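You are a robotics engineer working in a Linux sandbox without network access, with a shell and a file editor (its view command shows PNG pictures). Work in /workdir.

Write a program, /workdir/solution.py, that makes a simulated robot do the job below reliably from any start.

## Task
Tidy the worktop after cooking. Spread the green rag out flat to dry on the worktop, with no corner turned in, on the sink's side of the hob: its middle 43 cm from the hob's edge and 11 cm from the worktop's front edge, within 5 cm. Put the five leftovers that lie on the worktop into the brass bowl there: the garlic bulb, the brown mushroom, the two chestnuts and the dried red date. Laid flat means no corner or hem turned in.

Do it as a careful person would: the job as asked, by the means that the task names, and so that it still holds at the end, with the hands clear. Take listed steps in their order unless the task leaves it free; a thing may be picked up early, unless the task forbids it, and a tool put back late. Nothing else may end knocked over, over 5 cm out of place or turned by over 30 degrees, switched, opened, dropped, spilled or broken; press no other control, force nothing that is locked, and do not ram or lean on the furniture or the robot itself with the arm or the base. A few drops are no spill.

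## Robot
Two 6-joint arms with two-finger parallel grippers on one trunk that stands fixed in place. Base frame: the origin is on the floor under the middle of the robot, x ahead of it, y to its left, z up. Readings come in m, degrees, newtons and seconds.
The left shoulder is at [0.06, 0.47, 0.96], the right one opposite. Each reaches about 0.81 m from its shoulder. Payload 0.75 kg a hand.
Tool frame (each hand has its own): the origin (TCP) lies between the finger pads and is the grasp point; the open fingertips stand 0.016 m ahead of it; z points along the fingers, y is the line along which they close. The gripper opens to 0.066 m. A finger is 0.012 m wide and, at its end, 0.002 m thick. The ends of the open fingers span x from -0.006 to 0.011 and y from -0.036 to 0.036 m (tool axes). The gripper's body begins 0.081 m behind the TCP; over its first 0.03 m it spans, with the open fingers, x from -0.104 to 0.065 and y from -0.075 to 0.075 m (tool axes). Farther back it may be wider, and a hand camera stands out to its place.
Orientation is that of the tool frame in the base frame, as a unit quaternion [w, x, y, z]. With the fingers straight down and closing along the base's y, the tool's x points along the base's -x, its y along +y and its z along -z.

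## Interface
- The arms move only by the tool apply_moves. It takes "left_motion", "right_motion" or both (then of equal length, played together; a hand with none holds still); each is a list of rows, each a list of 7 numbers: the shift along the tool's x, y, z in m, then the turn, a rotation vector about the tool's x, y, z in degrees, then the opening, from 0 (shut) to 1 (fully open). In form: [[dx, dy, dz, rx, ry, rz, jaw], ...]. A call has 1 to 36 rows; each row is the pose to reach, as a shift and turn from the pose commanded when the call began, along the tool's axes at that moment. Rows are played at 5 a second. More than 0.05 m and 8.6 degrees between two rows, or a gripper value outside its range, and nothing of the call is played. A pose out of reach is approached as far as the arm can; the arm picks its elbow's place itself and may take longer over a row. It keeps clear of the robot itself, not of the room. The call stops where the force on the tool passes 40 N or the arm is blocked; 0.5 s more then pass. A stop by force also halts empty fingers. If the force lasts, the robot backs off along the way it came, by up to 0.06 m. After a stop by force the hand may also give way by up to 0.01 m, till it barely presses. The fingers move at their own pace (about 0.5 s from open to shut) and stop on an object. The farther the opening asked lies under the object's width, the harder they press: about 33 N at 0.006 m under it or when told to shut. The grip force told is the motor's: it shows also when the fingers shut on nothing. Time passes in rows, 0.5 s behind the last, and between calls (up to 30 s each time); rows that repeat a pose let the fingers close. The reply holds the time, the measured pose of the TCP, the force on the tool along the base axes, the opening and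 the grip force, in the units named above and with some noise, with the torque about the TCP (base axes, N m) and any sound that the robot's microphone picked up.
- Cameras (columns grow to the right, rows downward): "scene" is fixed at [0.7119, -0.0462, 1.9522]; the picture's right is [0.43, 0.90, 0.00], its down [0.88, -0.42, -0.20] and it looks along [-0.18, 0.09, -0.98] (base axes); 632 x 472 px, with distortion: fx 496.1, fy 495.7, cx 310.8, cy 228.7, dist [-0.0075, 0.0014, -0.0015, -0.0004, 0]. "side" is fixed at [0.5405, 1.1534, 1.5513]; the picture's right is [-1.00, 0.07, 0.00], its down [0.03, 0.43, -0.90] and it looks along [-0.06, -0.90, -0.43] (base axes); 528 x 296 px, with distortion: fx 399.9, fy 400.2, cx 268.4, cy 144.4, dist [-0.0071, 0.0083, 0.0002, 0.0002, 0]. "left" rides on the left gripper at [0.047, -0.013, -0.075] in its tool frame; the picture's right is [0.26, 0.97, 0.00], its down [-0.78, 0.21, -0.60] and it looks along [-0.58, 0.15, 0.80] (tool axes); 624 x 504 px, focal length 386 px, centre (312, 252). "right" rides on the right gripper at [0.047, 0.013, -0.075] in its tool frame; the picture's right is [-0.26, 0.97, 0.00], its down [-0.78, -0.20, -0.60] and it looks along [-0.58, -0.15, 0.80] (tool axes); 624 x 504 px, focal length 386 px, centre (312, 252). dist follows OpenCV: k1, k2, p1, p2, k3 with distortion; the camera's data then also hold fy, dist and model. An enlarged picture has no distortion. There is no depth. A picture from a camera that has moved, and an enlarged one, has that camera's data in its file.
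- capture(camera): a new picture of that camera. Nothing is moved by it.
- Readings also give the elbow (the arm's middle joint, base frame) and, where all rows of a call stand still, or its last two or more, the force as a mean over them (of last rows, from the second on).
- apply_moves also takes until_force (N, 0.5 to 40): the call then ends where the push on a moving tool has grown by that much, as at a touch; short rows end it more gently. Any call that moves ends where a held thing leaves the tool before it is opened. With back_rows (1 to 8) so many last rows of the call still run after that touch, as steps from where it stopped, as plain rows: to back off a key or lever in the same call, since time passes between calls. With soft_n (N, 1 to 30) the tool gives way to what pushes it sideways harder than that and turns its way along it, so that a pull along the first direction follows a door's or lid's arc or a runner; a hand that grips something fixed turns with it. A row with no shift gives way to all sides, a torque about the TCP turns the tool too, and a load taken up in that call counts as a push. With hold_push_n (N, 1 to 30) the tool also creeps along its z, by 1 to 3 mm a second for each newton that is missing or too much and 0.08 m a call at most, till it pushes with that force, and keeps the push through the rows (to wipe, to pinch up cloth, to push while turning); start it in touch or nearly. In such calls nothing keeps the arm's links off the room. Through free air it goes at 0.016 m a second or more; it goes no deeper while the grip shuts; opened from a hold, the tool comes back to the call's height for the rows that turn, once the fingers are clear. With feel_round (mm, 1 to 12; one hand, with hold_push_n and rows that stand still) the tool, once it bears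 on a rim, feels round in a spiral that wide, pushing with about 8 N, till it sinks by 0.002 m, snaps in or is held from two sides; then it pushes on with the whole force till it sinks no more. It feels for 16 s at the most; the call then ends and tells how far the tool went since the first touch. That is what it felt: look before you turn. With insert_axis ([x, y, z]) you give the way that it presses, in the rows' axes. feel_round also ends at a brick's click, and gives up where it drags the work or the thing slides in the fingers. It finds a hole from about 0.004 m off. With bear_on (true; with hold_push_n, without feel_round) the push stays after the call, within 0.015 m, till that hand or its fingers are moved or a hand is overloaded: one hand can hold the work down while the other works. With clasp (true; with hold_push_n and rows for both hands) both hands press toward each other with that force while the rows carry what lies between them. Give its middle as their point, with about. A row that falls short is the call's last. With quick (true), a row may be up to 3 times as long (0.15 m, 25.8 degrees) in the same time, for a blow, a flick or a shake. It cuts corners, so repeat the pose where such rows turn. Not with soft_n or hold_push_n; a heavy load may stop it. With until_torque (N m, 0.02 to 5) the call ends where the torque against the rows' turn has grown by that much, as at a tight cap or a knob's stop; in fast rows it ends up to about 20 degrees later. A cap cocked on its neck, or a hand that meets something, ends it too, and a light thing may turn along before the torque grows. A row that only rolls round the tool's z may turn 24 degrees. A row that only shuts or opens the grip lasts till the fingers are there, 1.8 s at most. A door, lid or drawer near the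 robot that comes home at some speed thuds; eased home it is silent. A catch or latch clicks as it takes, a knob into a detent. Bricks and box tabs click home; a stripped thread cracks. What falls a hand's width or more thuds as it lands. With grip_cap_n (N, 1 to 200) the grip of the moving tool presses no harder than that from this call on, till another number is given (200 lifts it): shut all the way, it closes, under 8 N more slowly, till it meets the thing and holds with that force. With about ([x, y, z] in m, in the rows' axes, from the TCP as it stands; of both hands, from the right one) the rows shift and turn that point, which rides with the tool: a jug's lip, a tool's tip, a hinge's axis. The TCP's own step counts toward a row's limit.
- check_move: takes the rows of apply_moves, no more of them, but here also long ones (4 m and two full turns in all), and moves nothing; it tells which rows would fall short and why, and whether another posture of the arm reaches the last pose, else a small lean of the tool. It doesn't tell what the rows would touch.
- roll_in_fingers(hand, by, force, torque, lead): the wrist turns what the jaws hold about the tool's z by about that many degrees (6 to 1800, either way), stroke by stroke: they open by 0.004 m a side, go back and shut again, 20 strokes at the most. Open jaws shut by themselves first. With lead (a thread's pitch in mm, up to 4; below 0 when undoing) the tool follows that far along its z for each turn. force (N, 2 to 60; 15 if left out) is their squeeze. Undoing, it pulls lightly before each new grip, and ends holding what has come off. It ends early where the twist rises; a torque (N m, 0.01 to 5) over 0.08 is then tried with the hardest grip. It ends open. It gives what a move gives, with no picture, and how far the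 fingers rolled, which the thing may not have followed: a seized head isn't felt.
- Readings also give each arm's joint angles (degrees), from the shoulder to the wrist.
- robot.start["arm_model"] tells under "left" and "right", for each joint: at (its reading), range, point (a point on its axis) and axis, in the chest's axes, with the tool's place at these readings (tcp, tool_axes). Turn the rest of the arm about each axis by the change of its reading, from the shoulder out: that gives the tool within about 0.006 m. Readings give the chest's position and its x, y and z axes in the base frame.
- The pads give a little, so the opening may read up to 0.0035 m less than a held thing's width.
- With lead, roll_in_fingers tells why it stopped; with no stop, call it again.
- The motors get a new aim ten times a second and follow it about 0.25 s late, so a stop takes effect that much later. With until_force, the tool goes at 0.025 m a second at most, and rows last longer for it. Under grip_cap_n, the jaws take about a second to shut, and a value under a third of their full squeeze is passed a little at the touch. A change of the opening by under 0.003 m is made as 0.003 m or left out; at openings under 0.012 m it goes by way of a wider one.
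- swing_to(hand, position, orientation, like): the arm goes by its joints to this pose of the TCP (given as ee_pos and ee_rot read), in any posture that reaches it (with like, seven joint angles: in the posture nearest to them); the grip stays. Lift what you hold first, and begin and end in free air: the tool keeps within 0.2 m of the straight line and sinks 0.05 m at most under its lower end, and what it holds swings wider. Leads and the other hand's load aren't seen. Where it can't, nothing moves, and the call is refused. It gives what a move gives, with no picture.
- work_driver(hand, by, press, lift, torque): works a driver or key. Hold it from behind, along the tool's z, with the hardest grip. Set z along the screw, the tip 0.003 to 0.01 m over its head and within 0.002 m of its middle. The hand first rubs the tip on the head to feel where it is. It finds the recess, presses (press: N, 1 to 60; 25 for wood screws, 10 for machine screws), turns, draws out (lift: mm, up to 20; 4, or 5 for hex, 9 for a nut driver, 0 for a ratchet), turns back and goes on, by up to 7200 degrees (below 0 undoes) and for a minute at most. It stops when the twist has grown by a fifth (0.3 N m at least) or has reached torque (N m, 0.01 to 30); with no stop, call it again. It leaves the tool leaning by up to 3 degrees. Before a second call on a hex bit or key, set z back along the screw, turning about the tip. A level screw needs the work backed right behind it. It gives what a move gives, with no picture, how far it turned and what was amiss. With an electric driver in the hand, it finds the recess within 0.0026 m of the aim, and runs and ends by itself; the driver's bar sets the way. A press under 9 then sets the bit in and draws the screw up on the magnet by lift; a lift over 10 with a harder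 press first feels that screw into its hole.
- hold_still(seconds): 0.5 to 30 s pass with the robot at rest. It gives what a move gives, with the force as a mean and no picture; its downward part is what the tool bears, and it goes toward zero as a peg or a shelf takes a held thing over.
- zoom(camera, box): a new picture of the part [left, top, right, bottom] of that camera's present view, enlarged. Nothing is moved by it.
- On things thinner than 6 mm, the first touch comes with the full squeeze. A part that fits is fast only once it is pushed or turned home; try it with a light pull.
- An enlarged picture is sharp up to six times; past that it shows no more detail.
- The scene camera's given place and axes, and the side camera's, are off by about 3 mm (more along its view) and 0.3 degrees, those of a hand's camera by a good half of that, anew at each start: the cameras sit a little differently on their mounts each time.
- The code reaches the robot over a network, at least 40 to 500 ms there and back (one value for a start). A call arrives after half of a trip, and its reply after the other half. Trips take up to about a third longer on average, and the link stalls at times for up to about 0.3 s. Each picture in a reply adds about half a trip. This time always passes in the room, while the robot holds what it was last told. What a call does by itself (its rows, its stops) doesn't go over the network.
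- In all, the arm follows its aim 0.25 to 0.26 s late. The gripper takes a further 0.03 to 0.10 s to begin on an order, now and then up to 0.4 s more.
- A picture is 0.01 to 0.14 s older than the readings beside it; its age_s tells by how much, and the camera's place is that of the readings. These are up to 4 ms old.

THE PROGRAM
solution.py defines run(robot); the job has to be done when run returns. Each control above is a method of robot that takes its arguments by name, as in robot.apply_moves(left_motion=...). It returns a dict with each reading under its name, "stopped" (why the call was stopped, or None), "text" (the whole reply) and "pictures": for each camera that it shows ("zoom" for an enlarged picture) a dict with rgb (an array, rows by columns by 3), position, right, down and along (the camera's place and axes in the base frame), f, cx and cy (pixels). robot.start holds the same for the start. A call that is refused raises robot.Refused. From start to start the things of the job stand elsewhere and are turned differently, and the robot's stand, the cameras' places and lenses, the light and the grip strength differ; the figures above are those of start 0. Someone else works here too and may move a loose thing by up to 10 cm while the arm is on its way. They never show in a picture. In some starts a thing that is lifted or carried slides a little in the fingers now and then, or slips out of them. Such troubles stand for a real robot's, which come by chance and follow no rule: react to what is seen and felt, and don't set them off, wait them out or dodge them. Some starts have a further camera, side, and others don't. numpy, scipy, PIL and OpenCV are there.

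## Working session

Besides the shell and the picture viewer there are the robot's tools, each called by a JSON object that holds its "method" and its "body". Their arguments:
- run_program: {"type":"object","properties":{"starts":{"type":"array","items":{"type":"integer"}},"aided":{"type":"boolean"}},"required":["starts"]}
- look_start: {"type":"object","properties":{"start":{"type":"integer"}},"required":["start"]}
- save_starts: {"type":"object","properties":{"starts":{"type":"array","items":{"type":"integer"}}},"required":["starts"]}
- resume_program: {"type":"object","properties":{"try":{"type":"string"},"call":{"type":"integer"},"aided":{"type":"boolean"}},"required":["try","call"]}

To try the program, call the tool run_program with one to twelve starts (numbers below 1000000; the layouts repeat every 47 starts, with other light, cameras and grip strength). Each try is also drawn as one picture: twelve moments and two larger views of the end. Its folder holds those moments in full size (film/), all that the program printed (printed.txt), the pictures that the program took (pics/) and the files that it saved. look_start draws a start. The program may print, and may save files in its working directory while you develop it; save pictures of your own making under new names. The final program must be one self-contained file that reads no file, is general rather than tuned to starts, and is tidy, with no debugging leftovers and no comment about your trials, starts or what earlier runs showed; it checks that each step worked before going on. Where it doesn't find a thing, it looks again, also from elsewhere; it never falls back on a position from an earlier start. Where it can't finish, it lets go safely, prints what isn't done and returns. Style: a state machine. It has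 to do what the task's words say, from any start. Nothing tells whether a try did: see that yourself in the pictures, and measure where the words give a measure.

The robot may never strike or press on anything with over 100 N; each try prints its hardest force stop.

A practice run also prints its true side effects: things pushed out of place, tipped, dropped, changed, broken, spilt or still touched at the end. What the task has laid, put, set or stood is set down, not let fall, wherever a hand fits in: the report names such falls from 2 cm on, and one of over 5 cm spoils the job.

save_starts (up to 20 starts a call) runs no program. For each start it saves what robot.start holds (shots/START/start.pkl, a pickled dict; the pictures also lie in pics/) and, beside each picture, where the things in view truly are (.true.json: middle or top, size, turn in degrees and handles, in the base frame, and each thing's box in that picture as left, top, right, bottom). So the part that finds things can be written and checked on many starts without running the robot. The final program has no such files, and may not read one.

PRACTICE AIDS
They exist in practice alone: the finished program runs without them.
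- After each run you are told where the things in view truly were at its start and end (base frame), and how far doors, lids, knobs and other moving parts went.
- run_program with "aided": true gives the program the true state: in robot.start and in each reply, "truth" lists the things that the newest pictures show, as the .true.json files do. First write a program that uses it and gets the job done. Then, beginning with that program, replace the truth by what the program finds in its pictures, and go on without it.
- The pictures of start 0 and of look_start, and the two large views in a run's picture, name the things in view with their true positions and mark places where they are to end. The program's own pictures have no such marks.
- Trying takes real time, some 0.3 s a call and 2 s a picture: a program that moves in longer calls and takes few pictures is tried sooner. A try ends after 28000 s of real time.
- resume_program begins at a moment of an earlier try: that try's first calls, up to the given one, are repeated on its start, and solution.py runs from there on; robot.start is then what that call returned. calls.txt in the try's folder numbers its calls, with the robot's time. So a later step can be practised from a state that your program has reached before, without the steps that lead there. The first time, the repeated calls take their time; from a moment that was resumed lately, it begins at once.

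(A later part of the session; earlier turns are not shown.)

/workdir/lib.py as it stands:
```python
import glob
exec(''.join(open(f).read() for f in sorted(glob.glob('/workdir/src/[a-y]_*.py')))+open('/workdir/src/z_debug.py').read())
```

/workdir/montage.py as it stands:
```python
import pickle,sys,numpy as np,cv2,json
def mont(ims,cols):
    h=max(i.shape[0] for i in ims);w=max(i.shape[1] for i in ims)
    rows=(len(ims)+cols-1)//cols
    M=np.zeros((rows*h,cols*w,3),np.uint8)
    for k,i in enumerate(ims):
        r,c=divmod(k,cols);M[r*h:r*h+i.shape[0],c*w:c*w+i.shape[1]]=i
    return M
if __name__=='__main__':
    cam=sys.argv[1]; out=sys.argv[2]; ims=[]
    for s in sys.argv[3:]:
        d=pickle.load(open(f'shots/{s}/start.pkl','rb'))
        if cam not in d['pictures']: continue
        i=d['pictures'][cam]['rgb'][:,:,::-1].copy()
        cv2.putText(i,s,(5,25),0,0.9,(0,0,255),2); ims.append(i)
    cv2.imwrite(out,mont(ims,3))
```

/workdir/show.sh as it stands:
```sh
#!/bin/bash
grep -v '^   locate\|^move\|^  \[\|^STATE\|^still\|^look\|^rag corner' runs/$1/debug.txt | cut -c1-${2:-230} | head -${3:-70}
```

View /workdir/runs/029_start307/film.png

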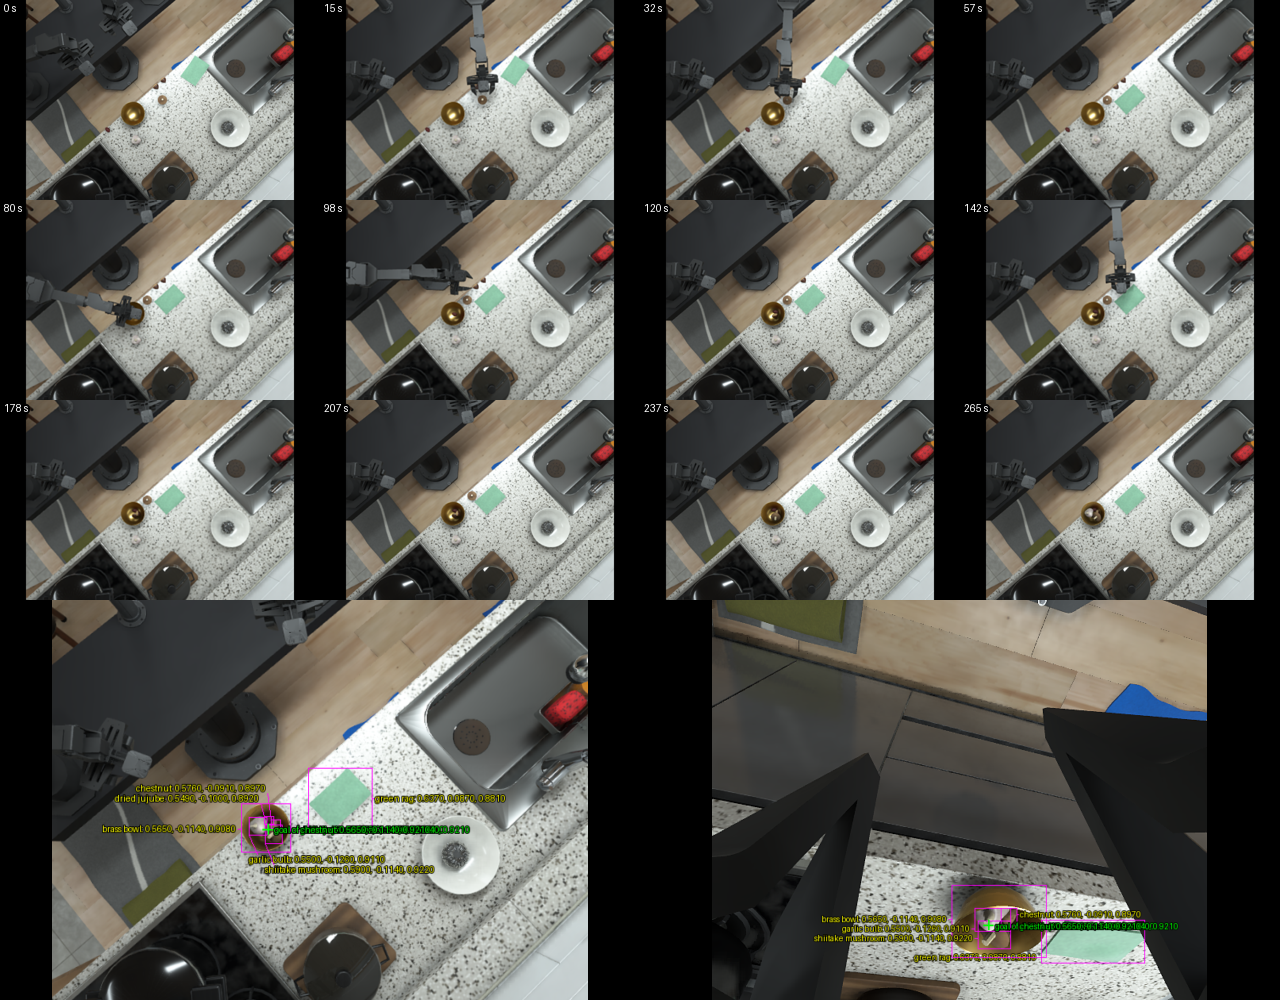

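{"method": "run_program", "body": {"starts": [365,359,371,369,350,347,372,338,343,308]}}

```text
start 365: the program ran to its end; ended at 269 s after 136 calls; force stops 0; side effects: none; picture: runs/030_start365/film.png
truly, at the start (base frame, m): green rag middle [0.61, 0.299, 0.881], its own corners [[0.545, 0.359, 0.881], [0.578, 0.216, 0.881], [0.675, 0.24, 0.881], [0.641, 0.381, 0.881]], 100% lying open; worktop top [0.69, -0.1, 0.88], turned -90.0 degrees; dried jujube middle [0.535, -0.275, 0.888], turned -90.0 degrees; brass bowl middle [0.565, -0.114, 0.908], turned -90.0 degrees; garlic bulb middle [0.616, -0.277, 0.898], turned 155.0 degrees; shiitake mushroom middle [0.574, 0.002, 0.897], turned 108.0 degrees; chestnut middle [0.535, 0.075, 0.89], turned -90.0 degrees; chestnut middle [0.535, 0.13, 0.89], turned -90.0 degrees
truly, at the end (base frame, m): green rag middle [0.636, 0.082, 0.881], its own corners [[0.58, 0.152, 0.881], [0.592, 0.005, 0.881], [0.69, 0.014, 0.881], [0.679, 0.158, 0.881]], 100% lying open; worktop top [0.69, -0.1, 0.88], turned -90.0 degrees; dried jujube middle [0.578, -0.097, 0.894], turned -66.0 degrees; brass bowl middle [0.565, -0.114, 0.908], turned -90.0 degrees; garlic bulb middle [0.58, -0.092, 0.924], turned 164.0 degrees; shiitake mushroom middle [0.576, -0.127, 0.91], turned 108.0 degrees; chestnut middle [0.543, -0.13, 0.896], turned -63.0 degrees; chestnut middle [0.553, -0.099, 0.896], turned -42.0 degrees
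truly, parts that move: top kitchen drawer slides from 0 (shut) to 400 (open) mm: 0 at the start, 0 to 0 on the way, 0 at the end; tap lever turns from 0 (shut) to 55 (open) degrees: 0 at the start, 0 to 0 on the way, 0 at the end
The rag is laid out and the leftovers are in the bowl.

start 359: the program ran to its end; ended at 292 s after 147 calls; force stops 0; side effects: none; picture: runs/030_start359/film.png
truly, at the start (base frame, m): green rag middle [0.61, 0.299, 0.881], its own corners [[0.545, 0.359, 0.881], [0.578, 0.216, 0.881], [0.675, 0.24, 0.881], [0.641, 0.381, 0.881]], 100% lying open; worktop top [0.69, -0.1, 0.88], turned -90.0 degrees; dried jujube middle [0.535, -0.275, 0.888], turned -90.0 degrees; brass bowl middle [0.565, -0.114, 0.908], turned -90.0 degrees; garlic bulb middle [0.678, -0.262, 0.898], turned 42.0 degrees; shiitake mushroom middle [0.558, 0.013, 0.897], turned 175.0 degrees; chestnut middle [0.535, 0.075, 0.89], turned -90.0 degrees; chestnut middle [0.535, 0.13, 0.89], turned -90.0 degrees
truly, at the end (base frame, m): green rag middle [0.635, 0.098, 0.881], its own corners [[0.584, 0.171, 0.881], [0.587, 0.023, 0.881], [0.686, 0.026, 0.881], [0.682, 0.172, 0.881]], 100% lying open; worktop top [0.69, -0.1, 0.88], turned -90.0 degrees; dried jujube middle [0.549, -0.099, 0.892], turned -37.0 degrees; brass bowl middle [0.565, -0.114, 0.908], turned -90.0 degrees; garlic bulb middle [0.565, -0.138, 0.921], turned 77.0 degrees; shiitake mushroom middle [0.569, -0.092, 0.917], turned -145.0 degrees; chestnut middle [0.567, -0.131, 0.894], turned -92.0 degrees; chestnut middle [0.578, -0.103, 0.894], turned -44.0 degrees
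truly, parts that move: top kitchen drawer slides from 0 (shut) to 400 (open) mm: 0 at the start, 0 to 0 on the way, 0 at the end; tap lever turns from 0 (shut) to 55 (open) degrees: 0 at the start, 0 to 0 on the way, 0 at the end
Stopped in carry: stopped in row 7 (left hand): the held thing left the tool; the commanded pose is now the measured one
The rag is laid out and the leftovers are in the bowl.

start 371: the program ran to its end; ended at 235 s after 134 calls; force stops 0; side effects: none; picture: runs/030_start371/film.png
truly, at the start (base frame, m): green rag middle [0.61, 0.299, 0.881], its own corners [[0.545, 0.359, 0.881], [0.578, 0.216, 0.881], [0.675, 0.24, 0.881], [0.641, 0.381, 0.881]], 100% lying open; worktop top [0.69, -0.1, 0.88], turned -90.0 degrees; dried jujube middle [0.535, -0.275, 0.888], turned -90.0 degrees; brass bowl middle [0.565, -0.114, 0.908], turned -90.0 degrees; garlic bulb middle [0.606, -0.301, 0.898], turned -58.0 degrees; shiitake mushroom middle [0.624, -0.009, 0.897], turned 87.0 degrees; chestnut middle [0.535, 0.075, 0.89], turned -90.0 degrees; chestnut middle [0.535, 0.13, 0.89], turned -90.0 degrees
truly, at the end (base frame, m): green rag middle [0.637, 0.089, 0.881], its own corners [[0.588, 0.163, 0.881], [0.586, 0.015, 0.881], [0.685, 0.015, 0.881], [0.686, 0.161, 0.881]], 100% lying open; worktop top [0.69, -0.1, 0.88], turned -90.0 degrees; dried jujube middle [0.565, -0.114, 0.892], turned -62.0 degrees; brass bowl middle [0.565, -0.114, 0.908], turned -90.0 degrees; garlic bulb middle [0.543, -0.122, 0.915], turned -71.0 degrees; shiitake mushroom middle [0.583, -0.104, 0.916], turned 69.0 degrees; chestnut middle [0.565, -0.09, 0.893], turned 51.0 degrees; chestnut middle [0.567, -0.133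, 0.898], turned 42.0 degrees
truly, parts that move: top kitchen drawer slides from 0 (shut) to 400 (open) mm: 0 at the start, 0 to 0 on the way, 0 at the end; tap lever turns from 0 (shut) to 55 (open) degrees: 0 at the start, 0 to 0 on the way, 0 at the end; front ring knob turns from 0 (shut) to 150 (open) degrees: 0 at the start, 0 to 0 on the way, 0 at the end
The rag is laid out and the leftovers are in the bowl.

start 369: the program ran to its end; ended at 235 s after 130 calls; force stops 0; side effects: chestnut was let fall 2 cm into its place; chestnut was let fall 2 cm into its place; picture: runs/030_start369/film.png
truly, at the start (base frame, m): green rag middle [0.56, 0.349, 0.881], its own corners [[0.495, 0.409, 0.881], [0.528, 0.266, 0.881], [0.625, 0.289, 0.881], [0.591, 0.431, 0.881]], 100% lying open; worktop top [0.64, -0.05, 0.88], turned -90.0 degrees; dried jujube middle [0.485, -0.225, 0.888], turned -90.0 degrees; brass bowl middle [0.515, -0.064, 0.908], turned -90.0 degrees; garlic bulb middle [0.575, -0.216, 0.898], turned 107.0 degrees; shiitake mushroom middle [0.597, 0.129, 0.897], turned -73.0 degrees; chestnut middle [0.485, 0.125, 0.89], turned -90.0 degrees; chestnut middle [0.485, 0.18, 0.89], turned -90.0 degrees
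truly, at the end (base frame, m): green rag middle [0.584, 0.145, 0.881], its own corners [[0.53, 0.215, 0.881], [0.538, 0.067, 0.881], [0.636, 0.075, 0.881], [0.628, 0.22, 0.881]], 100% lying open; worktop top [0.64, -0.05, 0.88], turned -90.0 degrees; dried jujube middle [0.509, -0.043, 0.892], turned -59.0 degrees; brass bowl middle [0.515, -0.064, 0.908], turned -90.0 degrees; garlic bulb middle [0.518, -0.039, 0.917], turned 110.0 degrees; shiitake mushroom middle [0.529, -0.085, 0.928], turned -60.0 degrees; chestnut middle [0.522, -0.081, 0.895], turned -20.0 degrees; chestnut middle [0.51, -0.066, 0.901], turned -134.0 degrees
truly, parts that move: top kitchen drawer slides from 0 (shut) to 400 (open) mm: 0 at the start, 0 to 0 on the way, 0 at the end; tap lever turns from 0 (shut) to 55 (open) degrees: 0 at the start, 0 to 0 on the way, 0 at the end
The rag is laid out and the leftovers are in the bowl.

start 350: the program ran to its end; ended at 291 s after 129 calls; force stops 0; side effects: chestnut was let fall 3 cm into its place; picture: runs/030_start350/film.png
truly, at the start (base frame, m): green rag middle [0.56, 0.349, 0.881], its own corners [[0.495, 0.409, 0.881], [0.528, 0.266, 0.881], [0.625, 0.289, 0.881], [0.591, 0.431, 0.881]], 100% lying open; worktop top [0.64, -0.05, 0.88], turned -90.0 degrees; dried jujube middle [0.485, -0.225, 0.888], turned -90.0 degrees; brass bowl middle [0.515, -0.064, 0.908], turned -90.0 degrees; garlic bulb middle [0.571, -0.205, 0.898], turned -171.0 degrees; shiitake mushroom middle [0.551, 0.117, 0.897], turned -33.0 degrees; chestnut middle [0.485, 0.125, 0.89], turned -90.0 degrees; chestnut middle [0.485, 0.18, 0.89], turned -90.0 degrees
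truly, at the end (base frame, m): green rag middle [0.584, 0.139, 0.881], its own corners [[0.535, 0.213, 0.881], [0.535, 0.065, 0.881], [0.633, 0.066, 0.881], [0.633, 0.212, 0.881]], 100% lying open; worktop top [0.64, -0.05, 0.88], turned -90.0 degrees; dried jujube middle [0.519, -0.043, 0.892], turned -119.0 degrees; brass bowl middle [0.515, -0.064, 0.908], turned -90.0 degrees; garlic bulb middle [0.487, -0.067, 0.921], turned -164.0 degrees; shiitake mushroom middle [0.536, -0.063, 0.914], turned -73.0 degrees; chestnut middle [0.492, -0.078, 0.895], turned -70.0 degrees; chestnut middle [0.524, -0.078, 0.894], turned -54.0 degrees
truly, parts that move: top kitchen drawer slides from 0 (shut) to 400 (open) mm: 0 at the start, 0 to 0 on the way, 0 at the end; tap lever turns from 0 (shut) to 55 (open) degrees: 0 at the start, 0 to 0 on the way, 0 at the end; front ring knob turns from 0 (shut) to 150 (open) degrees: 0 at the start, 0 to 0 on the way, 0 at the end
The date isn't between the fingers.
The rag is laid out and the leftovers are in the bowl.

start 347: the program ran to its end; ended at 308 s after 150 calls; force stops 0; side effects: chestnut was let fall 3 cm into its place; chestnut was let fall 3 cm into its place; picture: runs/030_start347/film.png
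truly, at the start (base frame, m): green rag middle [0.56, 0.349, 0.881], its own corners [[0.495, 0.409, 0.881], [0.528, 0.266, 0.881], [0.625, 0.29, 0.881], [0.591, 0.431, 0.881]], 100% lying open; worktop top [0.64, -0.05, 0.88], turned -90.0 degrees; dried jujube middle [0.485, -0.225, 0.888], turned -90.0 degrees; brass bowl middle [0.515, -0.064, 0.908], turned -90.0 degrees; garlic bulb middle [0.552, -0.174, 0.898], turned 69.0 degrees; shiitake mushroom middle [0.614, 0.125, 0.897], turned -141.0 degrees; chestnut middle [0.485, 0.125, 0.89], turned -90.0 degrees; chestnut middle [0.485, 0.18, 0.89], turned -90.0 degrees
truly, at the end (base frame, m): green rag middle [0.588, 0.138, 0.881], its own corners [[0.537, 0.211, 0.881], [0.539, 0.063, 0.881], [0.638, 0.065, 0.881], [0.635, 0.212, 0.881]], 100% lying open; worktop top [0.64, -0.05, 0.88], turned -90.0 degrees; dried jujube middle [0.527, -0.051, 0.892], turned -41.0 degrees; brass bowl middle [0.516, -0.063, 0.908], turned -89.0 degrees; garlic bulb middle [0.501, -0.083, 0.918], turned -52.0 degrees; shiitake mushroom middle [0.503, -0.049, 0.911], turned -102.0 degrees; chestnut middle [0.54, -0.067, 0.897], turned -77.0 degrees; chestnut middle [0.519, -0.078, 0.894], turned -17.0 degrees
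truly, parts that move: top kitchen drawer slides from 0 (shut) to 400 (open) mm: 0 at the start, 0 to 0 on the way, 0 at the end; tap lever turns from 0 (shut) to 55 (open) degrees: 0 at the start, 0 to 0 on the way, 0 at the end
The rag is laid out and the leftovers are in the bowl.

start 372: the program ran to its end; ended at 207 s after 101 calls; force stops 0; side effects: none; picture: runs/030_start372/film.png
truly, at the start (base frame, m): green rag middle [0.56, 0.299, 0.881], its own corners [[0.495, 0.359, 0.881], [0.528, 0.216, 0.881], [0.625, 0.24, 0.881], [0.591, 0.381, 0.881]], 100% lying open; worktop top [0.64, -0.1, 0.88], turned -90.0 degrees; dried jujube middle [0.485, -0.275, 0.888], turned -90.0 degrees; brass bowl middle [0.515, -0.114, 0.908], turned -90.0 degrees; garlic bulb middle [0.556, -0.227, 0.898], turned 45.0 degrees; shiitake mushroom middle [0.626, -0.048, 0.897], turned -84.0 degrees; chestnut middle [0.485, 0.075, 0.89], turned -90.0 degrees; chestnut middle [0.485, 0.13, 0.89], turned -90.0 degrees
truly, at the end (base frame, m): green rag middle [0.586, 0.097, 0.881], its own corners [[0.535, 0.17, 0.881], [0.537, 0.022, 0.881], [0.636, 0.025, 0.881], [0.633, 0.171, 0.881]], 100% lying open; worktop top [0.64, -0.1, 0.88], turned -90.0 degrees; dried jujube middle [0.509, -0.107, 0.892], turned -35.0 degrees; brass bowl middle [0.511, -0.115, 0.908], turned -84.0 degrees; garlic bulb middle [0.514, -0.09, 0.916], turned 33.0 degrees; shiitake mushroom middle [0.5, -0.136, 0.922], turned -50.0 degrees; chestnut middle [0.485, -0.122, 0.898], turned -64.0 degrees; chestnut middle [0.528, -0.122, 0.895], turned -129.0 degrees
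truly, parts that move: tap lever turns from 0 (shut) to 55 (open) degrees: 0 at the start, 0 to 0 on the way, 0 at the end; top kitchen drawer slides from 0 (shut) to 400 (open) mm: 0 at the start, 0 to 0 on the way, 0 at the end
The rag is laid out and the leftovers are in the bowl.

start 338: the program ran to its end; ended at 239 s after 146 calls; force stops 0; side effects: chestnut was let fall 2 cm into its place; picture: runs/030_start338/film.png
truly, at the start (base frame, m): green rag middle [0.56, 0.249, 0.881], its own corners [[0.495, 0.309, 0.881], [0.528, 0.166, 0.881], [0.625, 0.19, 0.881], [0.591, 0.331, 0.881]], 100% lying open; worktop top [0.64, -0.15, 0.88], turned -90.0 degrees; dried jujube middle [0.485, -0.325, 0.888], turned -90.0 degrees; brass bowl middle [0.515, -0.164, 0.908], turned -90.0 degrees; garlic bulb middle [0.625, -0.182, 0.898], turned -168.0 degrees; shiitake mushroom middle [0.62, -0.011, 0.897], turned 27.0 degrees; chestnut middle [0.485, 0.025, 0.89], turned -90.0 degrees; chestnut middle [0.485, 0.08, 0.89], turned -90.0 degrees
truly, at the end (base frame, m): green rag middle [0.585, 0.038, 0.881], its own corners [[0.536, 0.112, 0.881], [0.536, -0.036, 0.881], [0.635, -0.035, 0.881], [0.634, 0.111, 0.881]], 100% lying open; worktop top [0.64, -0.15, 0.88], turned -90.0 degrees; dried jujube middle [0.524, -0.15, 0.892], turned -81.0 degrees; brass bowl middle [0.517, -0.167, 0.908], turned -97.0 degrees; garlic bulb middle [0.502, -0.184, 0.92], turned -95.0 degrees; shiitake mushroom middle [0.534, -0.17, 0.909], turned 57.0 degrees; chestnut middle [0.502, -0.177, 0.894], turned -79.0 degrees; chestnut middle [0.501, -0.148, 0.901], turned -93.0 degrees
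truly, parts that move: top kitchen drawer slides from 0 (shut) to 400 (open) mm: 0 at the start, 0 to 0 on the way, 0 at the end; middle kitchen drawer slides from 0 (shut) to 400 (open) mm: 0 at the start, 0 to 0 on the way, 0 at the end; tap lever turns from 0 (shut) to 55 (open) degrees: 0 at the start, 0 to 0 on the way, 0 at the end
The date isn't between the fingers.
Stopped in carry: stopped in row 4 (right hand): the held thing left the tool; the commanded pose is now the measured one
The rag is laid out and the leftovers are in the bowl.

start 343: the program ran to its end; ended at 248 s after 132 calls; force stops 0; side effects: none; picture: runs/030_start343/film.png
truly, at the start (base frame, m): green rag middle [0.61, 0.249, 0.881], its own corners [[0.545, 0.309, 0.881], [0.578, 0.166, 0.881], [0.675, 0.19, 0.881], [0.641, 0.331, 0.881]], 100% lying open; worktop top [0.69, -0.15, 0.88], turned -90.0 degrees; dried jujube middle [0.535, -0.325, 0.888], turned -90.0 degrees; brass bowl middle [0.565, -0.164, 0.908], turned -90.0 degrees; garlic bulb middle [0.659, -0.333, 0.898], turned 17.0 degrees; shiitake mushroom middle [0.626, 0.003, 0.897], turned 136.0 degrees; chestnut middle [0.535, 0.025, 0.89], turned -90.0 degrees; chestnut middle [0.535, 0.08, 0.89], turned -90.0 degrees
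truly, at the end (base frame, m): green rag middle [0.635, 0.039, 0.881], its own corners [[0.585, 0.113, 0.881], [0.585, -0.035, 0.881], [0.684, -0.034, 0.881], [0.684, 0.111, 0.881]], 100% lying open; worktop top [0.69, -0.15, 0.88], turned -90.0 degrees; dried jujube middle [0.576, -0.151, 0.892], turned -44.0 degrees; brass bowl middle [0.565, -0.164, 0.908], turned -90.0 degrees; garlic bulb middle [0.548, -0.179, 0.919], turned 49.0 degrees; shiitake mushroom middle [0.584, -0.166, 0.913], turned -160.0 degrees; chestnut middle [0.558, -0.177, 0.894], turned -60.0 degrees; chestnut middle [0.553, -0.15, 0.898], turned -89.0 degrees
truly, parts that move: top kitchen drawer slides from 0 (shut) to 400 (open) mm: 0 at the start, 0 to 0 on the way, 0 at the end; tap lever turns from 0 (shut) to 55 (open) degrees: 0 at the start, 0 to 0 on the way, 0 at the end
The rag is laid out and the leftovers are in the bowl.

start 308: the program ran to its end; ended at 256 s after 133 calls; force stops 0; side effects: none; picture: runs/030_start308/film.png
truly, at the start (base frame, m): green rag middle [0.61, 0.299, 0.881], its own corners [[0.545, 0.359, 0.881], [0.578, 0.216, 0.881], [0.675, 0.24, 0.881], [0.641, 0.381, 0.881]], 100% lying open; worktop top [0.69, -0.1, 0.88], turned -90.0 degrees; dried jujube middle [0.535, -0.275, 0.888], turned -90.0 degrees; brass bowl middle [0.565, -0.114, 0.908], turned -90.0 degrees; garlic bulb middle [0.616, -0.273, 0.898], turned -164.0 degrees; shiitake mushroom middle [0.612, 0.077, 0.897], turned 89.0 degrees; chestnut middle [0.535, 0.075, 0.89], turned -90.0 degrees; chestnut middle [0.535, 0.13, 0.89], turned -90.0 degrees
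truly, at the end (base frame, m): green rag middle [0.633, 0.092, 0.881], its own corners [[0.581, 0.164, 0.881], [0.585, 0.017, 0.881], [0.684, 0.021, 0.881], [0.679, 0.166, 0.881]], 100% lying open; worktop top [0.69, -0.1, 0.88], turned -90.0 degrees; dried jujube middle [0.556, -0.105, 0.892], turned -41.0 degrees; brass bowl middle [0.565, -0.114, 0.908], turned -90.0 degrees; garlic bulb middle [0.577, -0.135, 0.912], turned -136.0 degrees; shiitake mushroom middle [0.579, -0.099, 0.913], turned 75.0 degrees; chestnut middle [0.545, -0.131, 0.896], turned -89.0 degrees; chestnut middle [0.549, -0.117, 0.912], turned -34.0 degrees
truly, parts that move: top kitchen drawer slides from 0 (shut) to 400 (open) mm: 0 at the start, 0 to 0 on the way, 0 at the end; tap lever turns from 0 (shut) to 55 (open) degrees: 0 at the start, 0 to 0 on the way, 0 at the end
The rag is laid out and the leftovers are in the bowl.
```

```bash
cd /workdir && ./show.sh 030_start338 200 90 | grep -v '^  options' ; ./show.sh 030_start350 200 30 | grep -v '^  options'
```

```text
SURVEY 0 rag (array([0.086, 0.643]), array([0.101, 0.149], dtype=float32)) bowl [ 0.519 -0.164] [('date', 0.49, -0.325), ('mushroom', 0.625, -0.012), ('chestnut', 0.49, 0.08), ('chestnut', 0.49, 0.025
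PLAN mushroom right worktop at [ 0.625 -0.012  0.897] yaw 33 tilt 50 width 0.053 open 0.066 cost 5.1 13.6 release [ 0.616 -0.256  0.898] tilt 50.0
settle miss [-0.1 -0.7 -1.5]
grip right 0.0 t 22.8 jaw 0.0478 7.6
settle miss [-0.8 -0.5 -1.6]
grip right 0.06080000000000001 t 31.7 jaw 0.0605 0.0
SURVEY 1 rag (array([0.086, 0.643]), array([0.101, 0.149], dtype=float32)) bowl [ 0.52  -0.164] [('date', 0.49, -0.325), ('mushroom', 0.614, -0.256), ('chestnut', 0.49, 0.08), ('chestnut', 0.49, 0.025
PLAN slide left [0.555 0.23  0.902] [0.574 0.02  0.902] tilt 36.0
press miss [ 4.1 -1.7 -1.3]
slide miss [ 2.2  0.2 -3.1]
SURVEY 2 rag (array([0.112, 0.431]), array([0.101, 0.149], dtype=float32)) bowl [ 0.52  -0.164] [('date', 0.49, -0.325), ('mushroom', 0.614, -0.256), ('chestnut', 0.49, 0.08), ('chestnut', 0.49, 0.025
PLAN date right bowl at [ 0.494 -0.325  0.896] yaw 1 tilt 0 width 0.022 open 0.045 cost 1.1 2.7 release [ 0.522 -0.163  0.907] tilt 8.0
settle miss [ 0.6  0.8 -0.6]
grip right 0.0 t 71.5 jaw 0.0 17.6
grip right 0.012 t 73.3 jaw 0.012 0.0
SURVEY 3 rag (array([0.112, 0.431]), array([0.101, 0.149], dtype=float32)) bowl [ 0.52  -0.164] [('date', 0.553, -0.272), ('mushroom', 0.614, -0.256), ('chestnut', 0.49, 0.08), ('chestnut', 0.49, 0.02
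PLAN date right bowl at [ 0.557 -0.271  0.896] yaw 10 tilt 0 width 0.022 open 0.033 cost 2.5 4.2 release [ 0.522 -0.163  0.907] tilt 8.0
settle miss [-0.8  1.2 -1.1]
grip right 0.0 t 89.3 jaw 0.019 7.8
settle miss [0.7 0.4 0.9]
grip right 0.032 t 98.9 jaw 0.032 0.0
SURVEY 4 rag (array([0.112, 0.431]), array([0.101, 0.149], dtype=float32)) bowl [ 0.52  -0.164] [('mushroom', 0.614, -0.256), ('chestnut', 0.49, 0.08), ('chestnut', 0.49, 0.025), ('garlic', 0.631, -0.
PLAN chestnut right bowl at [0.491 0.028 0.898] yaw 55 tilt 36 width 0.029 open 0.054 cost 2.2 4.9 release [ 0.516 -0.17   0.924] tilt 16.0
settle miss [-0.8  0.5  1.4]
grip right 0.0 t 115.9 jaw 0.029 7.9
settle miss [-0.8  0.2 -1.6]
grip right 0.041999999999999996 t 125.7 jaw 0.0418 0.1
SURVEY 5 rag (array([0.112, 0.431]), array([0.101, 0.149], dtype=float32)) bowl [ 0.52  -0.163] [('mushroom', 0.614, -0.256), ('chestnut', 0.49, 0.08), ('garlic', 0.631, -0.181)] in: []
PLAN chestnut right bowl at [0.49  0.082 0.897] yaw 52 tilt 48 width 0.029 open 0.054 cost 2.8 6.5 release [ 0.527 -0.148  0.924] tilt 24.0
settle miss [-0.7 -0.9  0.1]
grip right 0.0 t 143.3 jaw 0.0285 8.0
settle miss [-0.4 -0.4 -0.4]
grip right 0.041499999999999995 t 152.7 jaw 0.0415 0.1
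SURVEY 6 rag (array([0.112, 0.431]), array([0.101, 0.149], dtype=float32)) bowl [ 0.52  -0.163] [('mushroom', 0.614, -0.256), ('garlic', 0.631, -0.181)] in: []
PLAN mushroom right bowl at [ 0.615 -0.255  0.901] yaw 45 tilt 20 width 0.052 open 0.066 cost 1.6 6.1 release [ 0.538 -0.15   0.928] tilt 24.0
settle miss [-0.5  1.9  0.4]
grip right 0.0 t 168.8 jaw 0.0478 8.2
settle miss [0.4 0.5 1.2]
grip right 0.06080000000000001 t 177.4 jaw 0.0605 0.0
SURVEY 7 rag (array([0.112, 0.431]), array([0.101, 0.149], dtype=float32)) bowl [ 0.52  -0.163] [('garlic', 0.631, -0.181)] in: ['mushroom']
PLAN garlic right bowl at [ 0.629 -0.181  0.908] yaw 3 tilt 24 width 0.051 open 0.066 cost 7.7 11.5 release [ 0.498 -0.174  0.943] tilt 8.0
settle miss [-0.1  0.  -0.9]
grip right 0.0 t 198.1 jaw 0.0408 7.5
STOPPED stopped in row 4 (right hand): the held thing left the tool; the commanded pose is now the measured one | TEXT t: 200.2 ; left_ee_pos: [0.2453, 0.2504, 1.0799] ; left_ee_rot: [0.03, 0.267, 0.9
grip right 0.020999999999999998 t 202.0 jaw 0.021 0.2
SURVEY 8 rag (array([0.112, 0.431]), array([0.101, 0.149], dtype=float32)) bowl [ 0.52  -0.163] [('garlic', 0.61, -0.183)] in: ['mushroom']
PLAN garlic right bowl at [ 0.615 -0.183  0.906] yaw -14 tilt 20 width 0.047 open 0.066 cost 28.0 31.5 release [ 0.507 -0.179  0.945] tilt 16.0
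settle miss [ 0.9 -0.5  0.9]
grip right 0.0 t 223.7 jaw 0.042 7.3
settle miss [-0.1  0.7 -0.6]
grip right 0.05500000000000001 t 233.8 jaw 0.0555 0.1
SURVEY 9 rag (array([0.112, 0.431]), array([0.101, 0.149], dtype=float32)) bowl [ 0.522 -0.167] [] in: ['mushroom', 'garlic']
SURVEY 0 rag (array([0.087, 0.64 ]), array([0.101, 0.151], dtype=float32)) bowl [ 0.516 -0.06 ] [('date', 0.487, -0.22), ('mushroom', 0.553, 0.122), ('chestnut', 0.487, 0.186), ('chestnut', 0.487, 0.1
PLAN mushroom left worktop at [0.552 0.122 0.901] yaw -47 tilt 24 width 0.051 open 0.066 cost 1.6 21.9 release [0.508 0.045 0.902] tilt 24.0
settle miss [-0.3  0.1 -1.1]
grip left 0.0 t 28.6 jaw 0.0478 7.9
settle miss [-2.1  1.2 -0.5]
grip left 0.06080000000000001 t 37.9 jaw 0.0608 0.1
SURVEY 1 rag (array([0.087, 0.64 ]), array([0.101, 0.151], dtype=float32)) bowl [ 0.516 -0.06 ] [('date', 0.487, -0.22), ('mushroom', 0.506, 0.049), ('chestnut', 0.487, 0.186), ('chestnut', 0.487, 0.1
PLAN slide left [0.565 0.326 0.902] [0.581 0.115 0.902] tilt 28.0
press miss [ 4.2 -1.3 -1.7]
slide miss [ 4.1  0.2 -2.3]
SURVEY 2 rag (array([0.111, 0.43 ]), array([0.101, 0.149], dtype=float32)) bowl [ 0.516 -0.06 ] [('date', 0.487, -0.22), ('mushroom', 0.506, 0.049), ('chestnut', 0.487, 0.13), ('chestnut', 0.487, 0.18
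PLAN date right bowl at [ 0.49  -0.219  0.896] yaw 6 tilt 0 width 0.02 open 0.045 cost 1.1 4.0 release [ 0.516 -0.06   0.915] tilt 24.0
settle miss [-0.5  0.2  0.8]
grip right 0.0 t 92.8 jaw 0.0 4.3
grip right 0.012 t 94.5 jaw 0.0117 0.0
SURVEY 3 rag (array([0.111, 0.43 ]), array([0.101, 0.149], dtype=float32)) bowl [ 0.516 -0.06 ] [('date', 0.542, -0.256), ('mushroom', 0.506, 0.049), ('chestnut', 0.487, 0.186), ('chestnut', 0.487, 0.
PLAN date right bowl at [ 0.543 -0.252  0.896] yaw 84 tilt 0 width 0.032 open 0.057 cost 2.3 5.9 release [ 0.516 -0.059  0.918] tilt 24.0
settle miss [1.  0.9 0.1]
grip right 0.0 t 122.8 jaw 0.0309 7.7
settle miss [ 0.4 -0.4 -0.2]
grip right 0.043899999999999995 t 134.5 jaw 0.0439 0.0
SURVEY 4 rag (array([0.111, 0.43 ]), array([0.101, 0.149], dtype=float32)) bowl [ 0.516 -0.06 ] [('mushroom', 0.506, 0.049), ('chestnut', 0.487, 0.186), ('chestnut', 0.487, 0.13), ('garlic', 0.572, -0
```

```bash
cd /workdir && ./show.sh 030_start372 200 90 | grep  '^SURVEY\|^PLAN' ; ./show.sh 030_start359 200 90 | grep -B6 -A4 STOPPED | cut -c1-200
```

```text
SURVEY 0 rag (array([0.086, 0.634]), array([0.102, 0.149], dtype=float32)) bowl [ 0.519 -0.112] [('date', 0.49, -0.272), ('mushroom', 0.63, -0.046), ('chestnut', 0.488, 0.132), ('chestnut', 0.488, 0.0
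PLAN slide left [0.566 0.272 0.902] [0.583 0.068 0.902] tilt 32.0
SURVEY 1 rag (array([0.112, 0.432]), array([0.101, 0.15 ], dtype=float32)) bowl [ 0.519 -0.112] [('date', 0.49, -0.272), ('mushroom', 0.63, -0.046), ('chestnut', 0.488, 0.132), ('chestnut', 0.488, 0.0
PLAN date right bowl at [ 0.493 -0.272  0.896] yaw 1 tilt 0 width 0.021 open 0.045 cost 1.1 2.9 release [ 0.52  -0.111  0.908] tilt 16.0
SURVEY 2 rag (array([0.112, 0.432]), array([0.101, 0.15 ], dtype=float32)) bowl [ 0.519 -0.112] [('mushroom', 0.63, -0.046), ('chestnut', 0.488, 0.132), ('chestnut', 0.488, 0.077), ('garlic', 0.56, -0
PLAN chestnut right bowl at [0.488 0.079 0.898] yaw 52 tilt 44 width 0.03 open 0.054 cost 2.3 5.3 release [ 0.521 -0.108  0.924] tilt 24.0
SURVEY 3 rag (array([0.112, 0.432]), array([0.101, 0.15 ], dtype=float32)) bowl [ 0.519 -0.112] [('mushroom', 0.63, -0.046), ('chestnut', 0.488, 0.132), ('garlic', 0.561, -0.226)] in: []
PLAN chestnut right bowl at [0.487 0.133 0.897] yaw 55 tilt 54 width 0.031 open 0.054 cost 4.4 7.7 release [ 0.535 -0.11   0.923] tilt 32.0
SURVEY 4 rag (array([0.112, 0.432]), array([0.101, 0.15 ], dtype=float32)) bowl [ 0.519 -0.112] [('mushroom', 0.63, -0.046), ('garlic', 0.56, -0.226)] in: []
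PLAN mushroom right bowl at [ 0.625 -0.049  0.916] yaw 31 tilt 44 width 0.012 open 0.036 cost 15.9 18.9 release [ 0.503 -0.132  0.947] tilt 24.0
SURVEY 5 rag (array([0.112, 0.432]), array([0.101, 0.15 ], dtype=float32)) bowl [ 0.515 -0.113] [('garlic', 0.56, -0.226)] in: ['mushroom']
PLAN garlic right bowl at [ 0.562 -0.221  0.898] yaw 86 tilt 8 width 0.054 open 0.066 cost 1.4 5.3 release [ 0.524 -0.09   0.931] tilt 24.0
SURVEY 6 rag (array([0.112, 0.432]), array([0.101, 0.15 ], dtype=float32)) bowl [ 0.515 -0.113] [] in: ['mushroom', 'garlic']
grip right 0.040999999999999995 t 131.3 jaw 0.041 0.1
SURVEY 4 rag (array([0.112, 0.433]), array([0.101, 0.148], dtype=float32)) bowl [ 0.565 -0.113] [('mushroom', 0.589, -0.222), ('chestnut', 0.534, 0.13), ('garlic', 0.679, -0.263)] in: []
  options chestnut [('l', True, 1.3, 64.7), None, ('l', False, 2.2, 15.2), None]
PLAN chestnut left worktop at [0.534 0.128 0.898] yaw -54 tilt 40 width 0.03 open 0.054 cost 2.2 15.2 release [0.564 0.009 0.899] tilt 40.0
settle miss [ 0.  -0.6  1.2]
grip left 0.0 t 153.7 jaw 0.0292 5.4
STOPPED stopped in row 7 (left hand): the held thing left the tool; the commanded pose is now the measured one | TEXT t: 156.8 ; left_ee_pos: [0.5637, 0.0316, 0.911] ; left_ee_rot: [0.314, 0.362, 0.86
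grip left 0.012 t 158.9 jaw 0.012 0.0
SURVEY 5 rag (array([0.112, 0.433]), array([0.101, 0.148], dtype=float32)) bowl [ 0.565 -0.113] [('mushroom', 0.589, -0.222), ('chestnut', 0.557, 0.09), ('garlic', 0.679, -0.263)] in: []
  options chestnut [('l', True, 1.7, 62.3), ('r', True, 27.3, 31.7), ('l', False, 2.1, 14.0), ('r', False, 27.3, 36.8)]
PLAN chestnut left worktop at [0.557 0.088 0.898] yaw -55 tilt 40 width 0.031 open 0.054 cost 2.1 14.0 release [0.556 0.009 0.899] tilt 40.0
```

```bash
cd /workdir && sed -i "s/ or os.environ.get('CAP')//" src/e_plan.py; grep -c environ src/e_plan.py; (timeout 570 python3 t_stress.py 1000 40 > /tmp/st_a.txt 2>&1 &) ; timeout 570 python3 t_stress.py 2000 40 > /tmp/st_b.txt 2>&1; sleep 3; cat /tmp/st_a.txt /tmp/st_b.txt | wc -l; cat /tmp/st_a.txt /tmp/st_b.txt | grep -E '!!|h(4[5-9]|[5-9][0-9])|S[Bw]|[Bw][2-9][0-9]' | cut -c1-200
```

```text
0
55
1024 26 [0.05 0.  ] mushroom->[150 362] d0.760 m:lSw18 rag d:rB1h15 c:rB8h22 c:lw2 c:rB10h28 m:rB4h36 g:rB1h37 
2004 33 [ 0.  -0.1] mushroom->[207 399] d0.754 rag d:rB1h9 c:rB2h27 c:rB2h28 m:rSB16h31 g:rB1h33 
2005 14 [ 0.05 -0.05] mushroom->[178 335] d0.758 rag d:rB1h11 c:rB3h27 c:rB4h28 g:rB1h28 !! STUCK
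2018 14 [ 0.05 -0.05] mushroom->[200 386] d0.805 rag d:rB1h11 c:rB3h27 c:rB4h28 g:rB1h28 !! STUCK
2019 14 [ 0.05 -0.05] mushroom->[181 376] d0.783 d:rB1h11 c:rB3h27 c:rB4h28 g:rB1h28 !! ORDER ORDER ORDER ORDER ORDER STUCK
2022 33 [ 0.  -0.1] mushroom->[208 404] d0.757 rag d:rB1h9 c:rB2h27 c:rB2h28 m:rSB17h32 g:rB1h33 
```

```bash
cd /workdir && timeout 500 python3 t_stress.py 0 0 2005 2019 | cut -c1-400; cat t_moved.py | head -30; python3 t_moved.py 2>&1 | tail -30 | cut -c1-200
```

```text
2005 14 [ 0.05 -0.05] mushroom->[178 335] d0.758 rag d:rB1h11 c:rB3h27 c:rB4h28 g:rB1h28 !! STUCK
   mushroom [ 0.696 -0.058] bowl [ 0.559 -0.164] [('left', np.float64(0.826), []), ('right', np.float64(0.758), [])] [False, False]
2019 14 [ 0.05 -0.05] mushroom->[181 376] d0.783 d:rB1h11 c:rB3h27 c:rB4h28 g:rB1h28 !! ORDER ORDER ORDER ORDER ORDER STUCK
   mushroom [ 0.699 -0.017] bowl [ 0.559 -0.164] [('left', np.float64(0.803), []), ('right', np.float64(0.783), [])] [False, False]
import re,glob,sys,ast,numpy as np
for f in sorted(sum([glob.glob(f'runs/{p}*/debug.txt') for p in sys.argv[1:]],[])):
    prev=None;plan=None;n=0;steps=[]
    for l in open(f):
        if l.startswith('PLAN'): plan=l.split()[1];steps=[];n+=1
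        if l.startswith('grip'): steps.append(l.split()[-2])
        m=re.match(r'SURVEY \d+ .* bowl (\[.*?\]|None) (\[.*\]) in:',l)
        if m:
            now=ast.literal_eval(m[2])
            if prev is not None:
                for t in now:
                    if all(p[0]!=t[0] or np.hypot(p[1]-t[1],p[2]-t[2])>.02 for p in prev) and not (t[0]==plan and len(steps)==2 and float(steps[0])>.004):
                        was=[p[1:] for p in prev if p[0]==t[0]]
                        print(f[5:-10],'step',n,plan,steps,t,'was',was,'d',round(min(np.hypot(t[1]-.06,t[2]-s) for s in(.47,-.47)),3))
            prev=now
```

```bash
cd /workdir && python3 t_moved.py 009 011 012 013 016 017 029 030 2>&1 | cut -c1-200
```

```text
009_start15 step 2 slide [] ('garlic', 0.625, -0.287) was [(0.79, -0.375)] d 0.594
009_start31 step 0 None [] ('garlic', 0.575, -0.228) was [] d 0.569
012_start160 step 3 date ['0.0', '0.012'] ('date', 0.514, -0.194) was [(0.487, -0.273)] d 0.531
012_start172 step 3 date ['0.0', '0.012'] ('date', 0.543, -0.323) was [(0.479, -0.277)] d 0.505
013_start235 step 1 mushroom ['0.0', '0.012'] ('mushroom', 0.631, -0.022) was [(0.568, 0.041)] d 0.726
017_start308 step 1 mushroom ['0.0', '0.012'] ('mushroom', 0.615, -0.023) was [(0.618, 0.076)] d 0.713
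017_start318 step 1 mushroom ['0.0', '0.0121'] ('mushroom', 0.646, 0.013) was [(0.57, 0.008)] d 0.743
030_start338 step 3 date ['0.0', '0.012'] ('date', 0.553, -0.272) was [(0.49, -0.325)] d 0.531
030_start343 step 3 date ['0.0196', '0.0331'] ('mushroom', 0.593, -0.334) was [(0.574, -0.265)] d 0.55
030_start350 step 3 date ['0.0', '0.0117'] ('date', 0.542, -0.256) was [(0.487, -0.22)] d 0.527
```

```bash
cd /workdir && cat t_see.py; du -sh shots runs; df -h /workdir | tail -1
```

```text
from lib import *
import montage,time,json,sys
from t_reg2 import load
def draw0(sc,pics,tag):
    im=np.clip(mosaic(sc.sheet,pics)*200,0,255).astype(np.uint8)[:,:,::-1].copy()
    im[~sc.bare]=im[~sc.bare]*.7+np.array([60,0,0])
    def poly(o,c,h):
        o=o+(o-sc.eye[:2])*h/(sc.eye[2]-TOP-h)
        cv2.polylines(im,[sc.sheet.index(o)[:,::-1].astype(np.int32)],True,c,1)
    for t in [sc.bowl,sc.rag]+sc.loose+getattr(sc,'gathered',[]):
        if t is not None:
            poly(t.outline,{'date':(255,255,0),'chestnut':(0,255,255),'mushroom':(255,0,0),'garlic':(0,0,255)}.get(t.kind.name,(0,255,0)),t.base+t.kind.waist)
            if t.stem is not None: poly(circle(t.stem,.006),(0,0,255),STEM_TOP)
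    poly(sc.worktop.area((0,.3),(0,.7))[[0,1,3,2]],(255,0,255),0)
    im=im[::-1,::-1].copy();cv2.putText(im,str(tag),(5,25),0,0.9,(0,0,255),2);return im
def see(pics):
    W=Worktop(pics[0]);a=W.area((-.04,.33),(-.07,.8));sheet=Sheet(a.min(0),a.max(0));return Scene(W,sheet,pics)
def compare(sc,T,tag):
    off=np.array([t for t in T if t['name']=='worktop'][0]['top'][:2])-[0.64,-0.1]
    tr=lambda n:[np.array(t['centre'][:2]) for t in T if n in t['name']]
    bias=sc.rag.centre-tr('rag')[0];o=f"{tag} bias {(bias*1000).round()} corner {((sc.worktop.corner-bias-off-[.47,-.34])*1000).round()} ang {np.degrees(sc.worktop.inward[1]):.1f} "
    worst=0
    for t in [sc.bowl]+sc.loose:
        d=[t.centre-bias-c for c in tr(t.kind.name.replace('date','juj').replace('bowl','brass'))];d=min(d,key=np.linalg.norm) if d else np.zeros(2)+.099
        worst=max(worst,np.linalg.norm(d))
        o+=f" {t.kind.name[:4]} {(d*1000).round().astype(int)} {np.round(cv2.minAreaRect(np.float32(t.outline*1000))[1]).astype(int)}"
    bad=len(sc.loose)!=5 or worst>.007 or np.abs(sc.worktop.corner-bias-off-[.473,-.342]).max()>.008 or abs(np.degrees(sc.worktop.inward[1]))>1.1 or np.abs(bias).max()>.013
    if bad or len(sys.argv)<12: print(o+('' if len(sc.loose)==5 else '  MISSING'))
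if __name__=='__main__':
    ims=[]
    if sys.argv[1]=='z':
        for s in (2,5,8,14,18,26,34,42):
            L,sheet,pic,Z,H=load(f'006_start{s}');t=time.time();sc=see([pic]+Z);compare(sc,L[0][2]['truth'],s);ims.append(draw(sc,[pic]+Z,s))
        print(time.time()-t)
    else:
        for s in sys.argv[1:]:
            d=pickle.load(open(f'shots/{s}/start.pkl','rb'));T=json.load(open(glob.glob(f'shots/{s}/pics/*scene.true.json')[0]))['things'];pics=[d['pictures']['scene']]
            try: sc=see(pics);compare(sc,T,s);ims.append(draw(sc,pics,s))
            except Exception as e: print(s,repr(e))
    cv2.imwrite('v/a.png',montage.mont(ims[:8],2))
284M	shots
3.1G	runs
/dev/vda        252G  4.9G   77G   6% /
```

{"method": "save_starts", "body": {"starts": [5000,5001,5002,5003,5004,5005,5006,5007,5008,5009,5010,5011,5012,5013,5014,5015,5016,5017,5018,5019]}}

```text
shots/5000: start.pkl, pics/000_scene.true.json, pics/000_right.true.json, pics/000_left.true.json, pics/000_side.true.json
shots/5001: start.pkl, pics/000_scene.true.json, pics/000_right.true.json, pics/000_left.true.json, pics/000_side.true.json
shots/5002: start.pkl, pics/000_scene.true.json, pics/000_right.true.json, pics/000_left.true.json, pics/000_side.true.json
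shots/5003: start.pkl, pics/000_scene.true.json, pics/000_right.true.json, pics/000_left.true.json, pics/000_side.true.json
shots/5004: start.pkl, pics/000_scene.true.json, pics/000_right.true.json, pics/000_left.true.json, pics/000_side.true.json
shots/5005: start.pkl, pics/000_scene.true.json, pics/000_right.true.json, pics/000_left.true.json, pics/000_side.true.json
shots/5006: start.pkl, pics/000_scene.true.json, pics/000_right.true.json, pics/000_left.true.json, pics/000_side.true.json
shots/5007: start.pkl, pics/000_scene.true.json, pics/000_right.true.json, pics/000_left.true.json, pics/000_side.true.json
shots/5008: start.pkl, pics/000_scene.true.json, pics/000_right.true.json, pics/000_left.true.json, pics/000_side.true.json
shots/5009: start.pkl, pics/000_scene.true.json, pics/000_right.true.json, pics/000_left.true.json, pics/000_side.true.json
shots/5010: start.pkl, pics/000_scene.true.json, pics/000_right.true.json, pics/000_left.true.json, pics/000_side.true.json
shots/5011: start.pkl, pics/000_scene.true.json, pics/000_right.true.json, pics/000_left.true.json, pics/000_side.true.json
shots/5012: start.pkl, pics/000_scene.true.json, pics/000_right.true.json, pics/000_left.true.json, pics/000_side.true.json
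shots/5013: start.pkl, pics/000_scene.true.json, pics/000_right.true.json, pics/000_left.true.json, pics/000_side.true.json
shots/5014: start.pkl, pics/000_scene.true.json, pics/000_right.true.json, pics/000_left.true.json, pics/000_side.true.json
shots/5015: start.pkl, pics/000_scene.true.json, pics/000_right.true.json, pics/000_left.true.json, pics/000_side.true.json
shots/5016: start.pkl, pics/000_scene.true.json, pics/000_right.true.json, pics/000_left.true.json, pics/000_side.true.json
shots/5017: start.pkl, pics/000_scene.true.json, pics/000_right.true.json, pics/000_left.true.json, pics/000_side.true.json
shots/5018: start.pkl, pics/000_scene.true.json, pics/000_right.true.json, pics/000_left.true.json, pics/000_side.true.json
shots/5019: start.pkl, pics/000_scene.true.json, pics/000_right.true.json, pics/000_left.true.json, pics/000_side.true.json
```

{"method": "save_starts", "body": {"starts": [5020,5021,5022,5023,5024,5025,5026,5027,5028,5029,5030,5031,5032,5033,5034,5035,5036,5037,5038,5039]}}

```text
shots/5020: start.pkl, pics/000_scene.true.json, pics/000_right.true.json, pics/000_left.true.json, pics/000_side.true.json
shots/5021: start.pkl, pics/000_scene.true.json, pics/000_right.true.json, pics/000_left.true.json, pics/000_side.true.json
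shots/5022: start.pkl, pics/000_scene.true.json, pics/000_right.true.json, pics/000_left.true.json, pics/000_side.true.json
shots/5023: start.pkl, pics/000_scene.true.json, pics/000_right.true.json, pics/000_left.true.json, pics/000_side.true.json
shots/5024: start.pkl, pics/000_scene.true.json, pics/000_right.true.json, pics/000_left.true.json, pics/000_side.true.json
shots/5025: start.pkl, pics/000_scene.true.json, pics/000_right.true.json, pics/000_left.true.json, pics/000_side.true.json
shots/5026: start.pkl, pics/000_scene.true.json, pics/000_right.true.json, pics/000_left.true.json, pics/000_side.true.json
shots/5027: start.pkl, pics/000_scene.true.json, pics/000_right.true.json, pics/000_left.true.json, pics/000_side.true.json
shots/5028: start.pkl, pics/000_scene.true.json, pics/000_right.true.json, pics/000_left.true.json, pics/000_side.true.json
shots/5029: start.pkl, pics/000_scene.true.json, pics/000_right.true.json, pics/000_left.true.json, pics/000_side.true.json
shots/5030: start.pkl, pics/000_scene.true.json, pics/000_right.true.json, pics/000_left.true.json, pics/000_side.true.json
shots/5031: start.pkl, pics/000_scene.true.json, pics/000_right.true.json, pics/000_left.true.json, pics/000_side.true.json
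shots/5032: start.pkl, pics/000_scene.true.json, pics/000_right.true.json, pics/000_left.true.json, pics/000_side.true.json
shots/5033: start.pkl, pics/000_scene.true.json, pics/000_right.true.json, pics/000_left.true.json, pics/000_side.true.json
shots/5034: start.pkl, pics/000_scene.true.json, pics/000_right.true.json, pics/000_left.true.json, pics/000_side.true.json
shots/5035: start.pkl, pics/000_scene.true.json, pics/000_right.true.json, pics/000_left.true.json, pics/000_side.true.json
shots/5036: start.pkl, pics/000_scene.true.json, pics/000_right.true.json, pics/000_left.true.json, pics/000_side.true.json
shots/5037: start.pkl, pics/000_scene.true.json, pics/000_right.true.json, pics/000_left.true.json, pics/000_side.true.json
shots/5038: start.pkl, pics/000_scene.true.json, pics/000_right.true.json, pics/000_left.true.json, pics/000_side.true.json
shots/5039: start.pkl, pics/000_scene.true.json, pics/000_right.true.json, pics/000_left.true.json, pics/000_side.true.json
```

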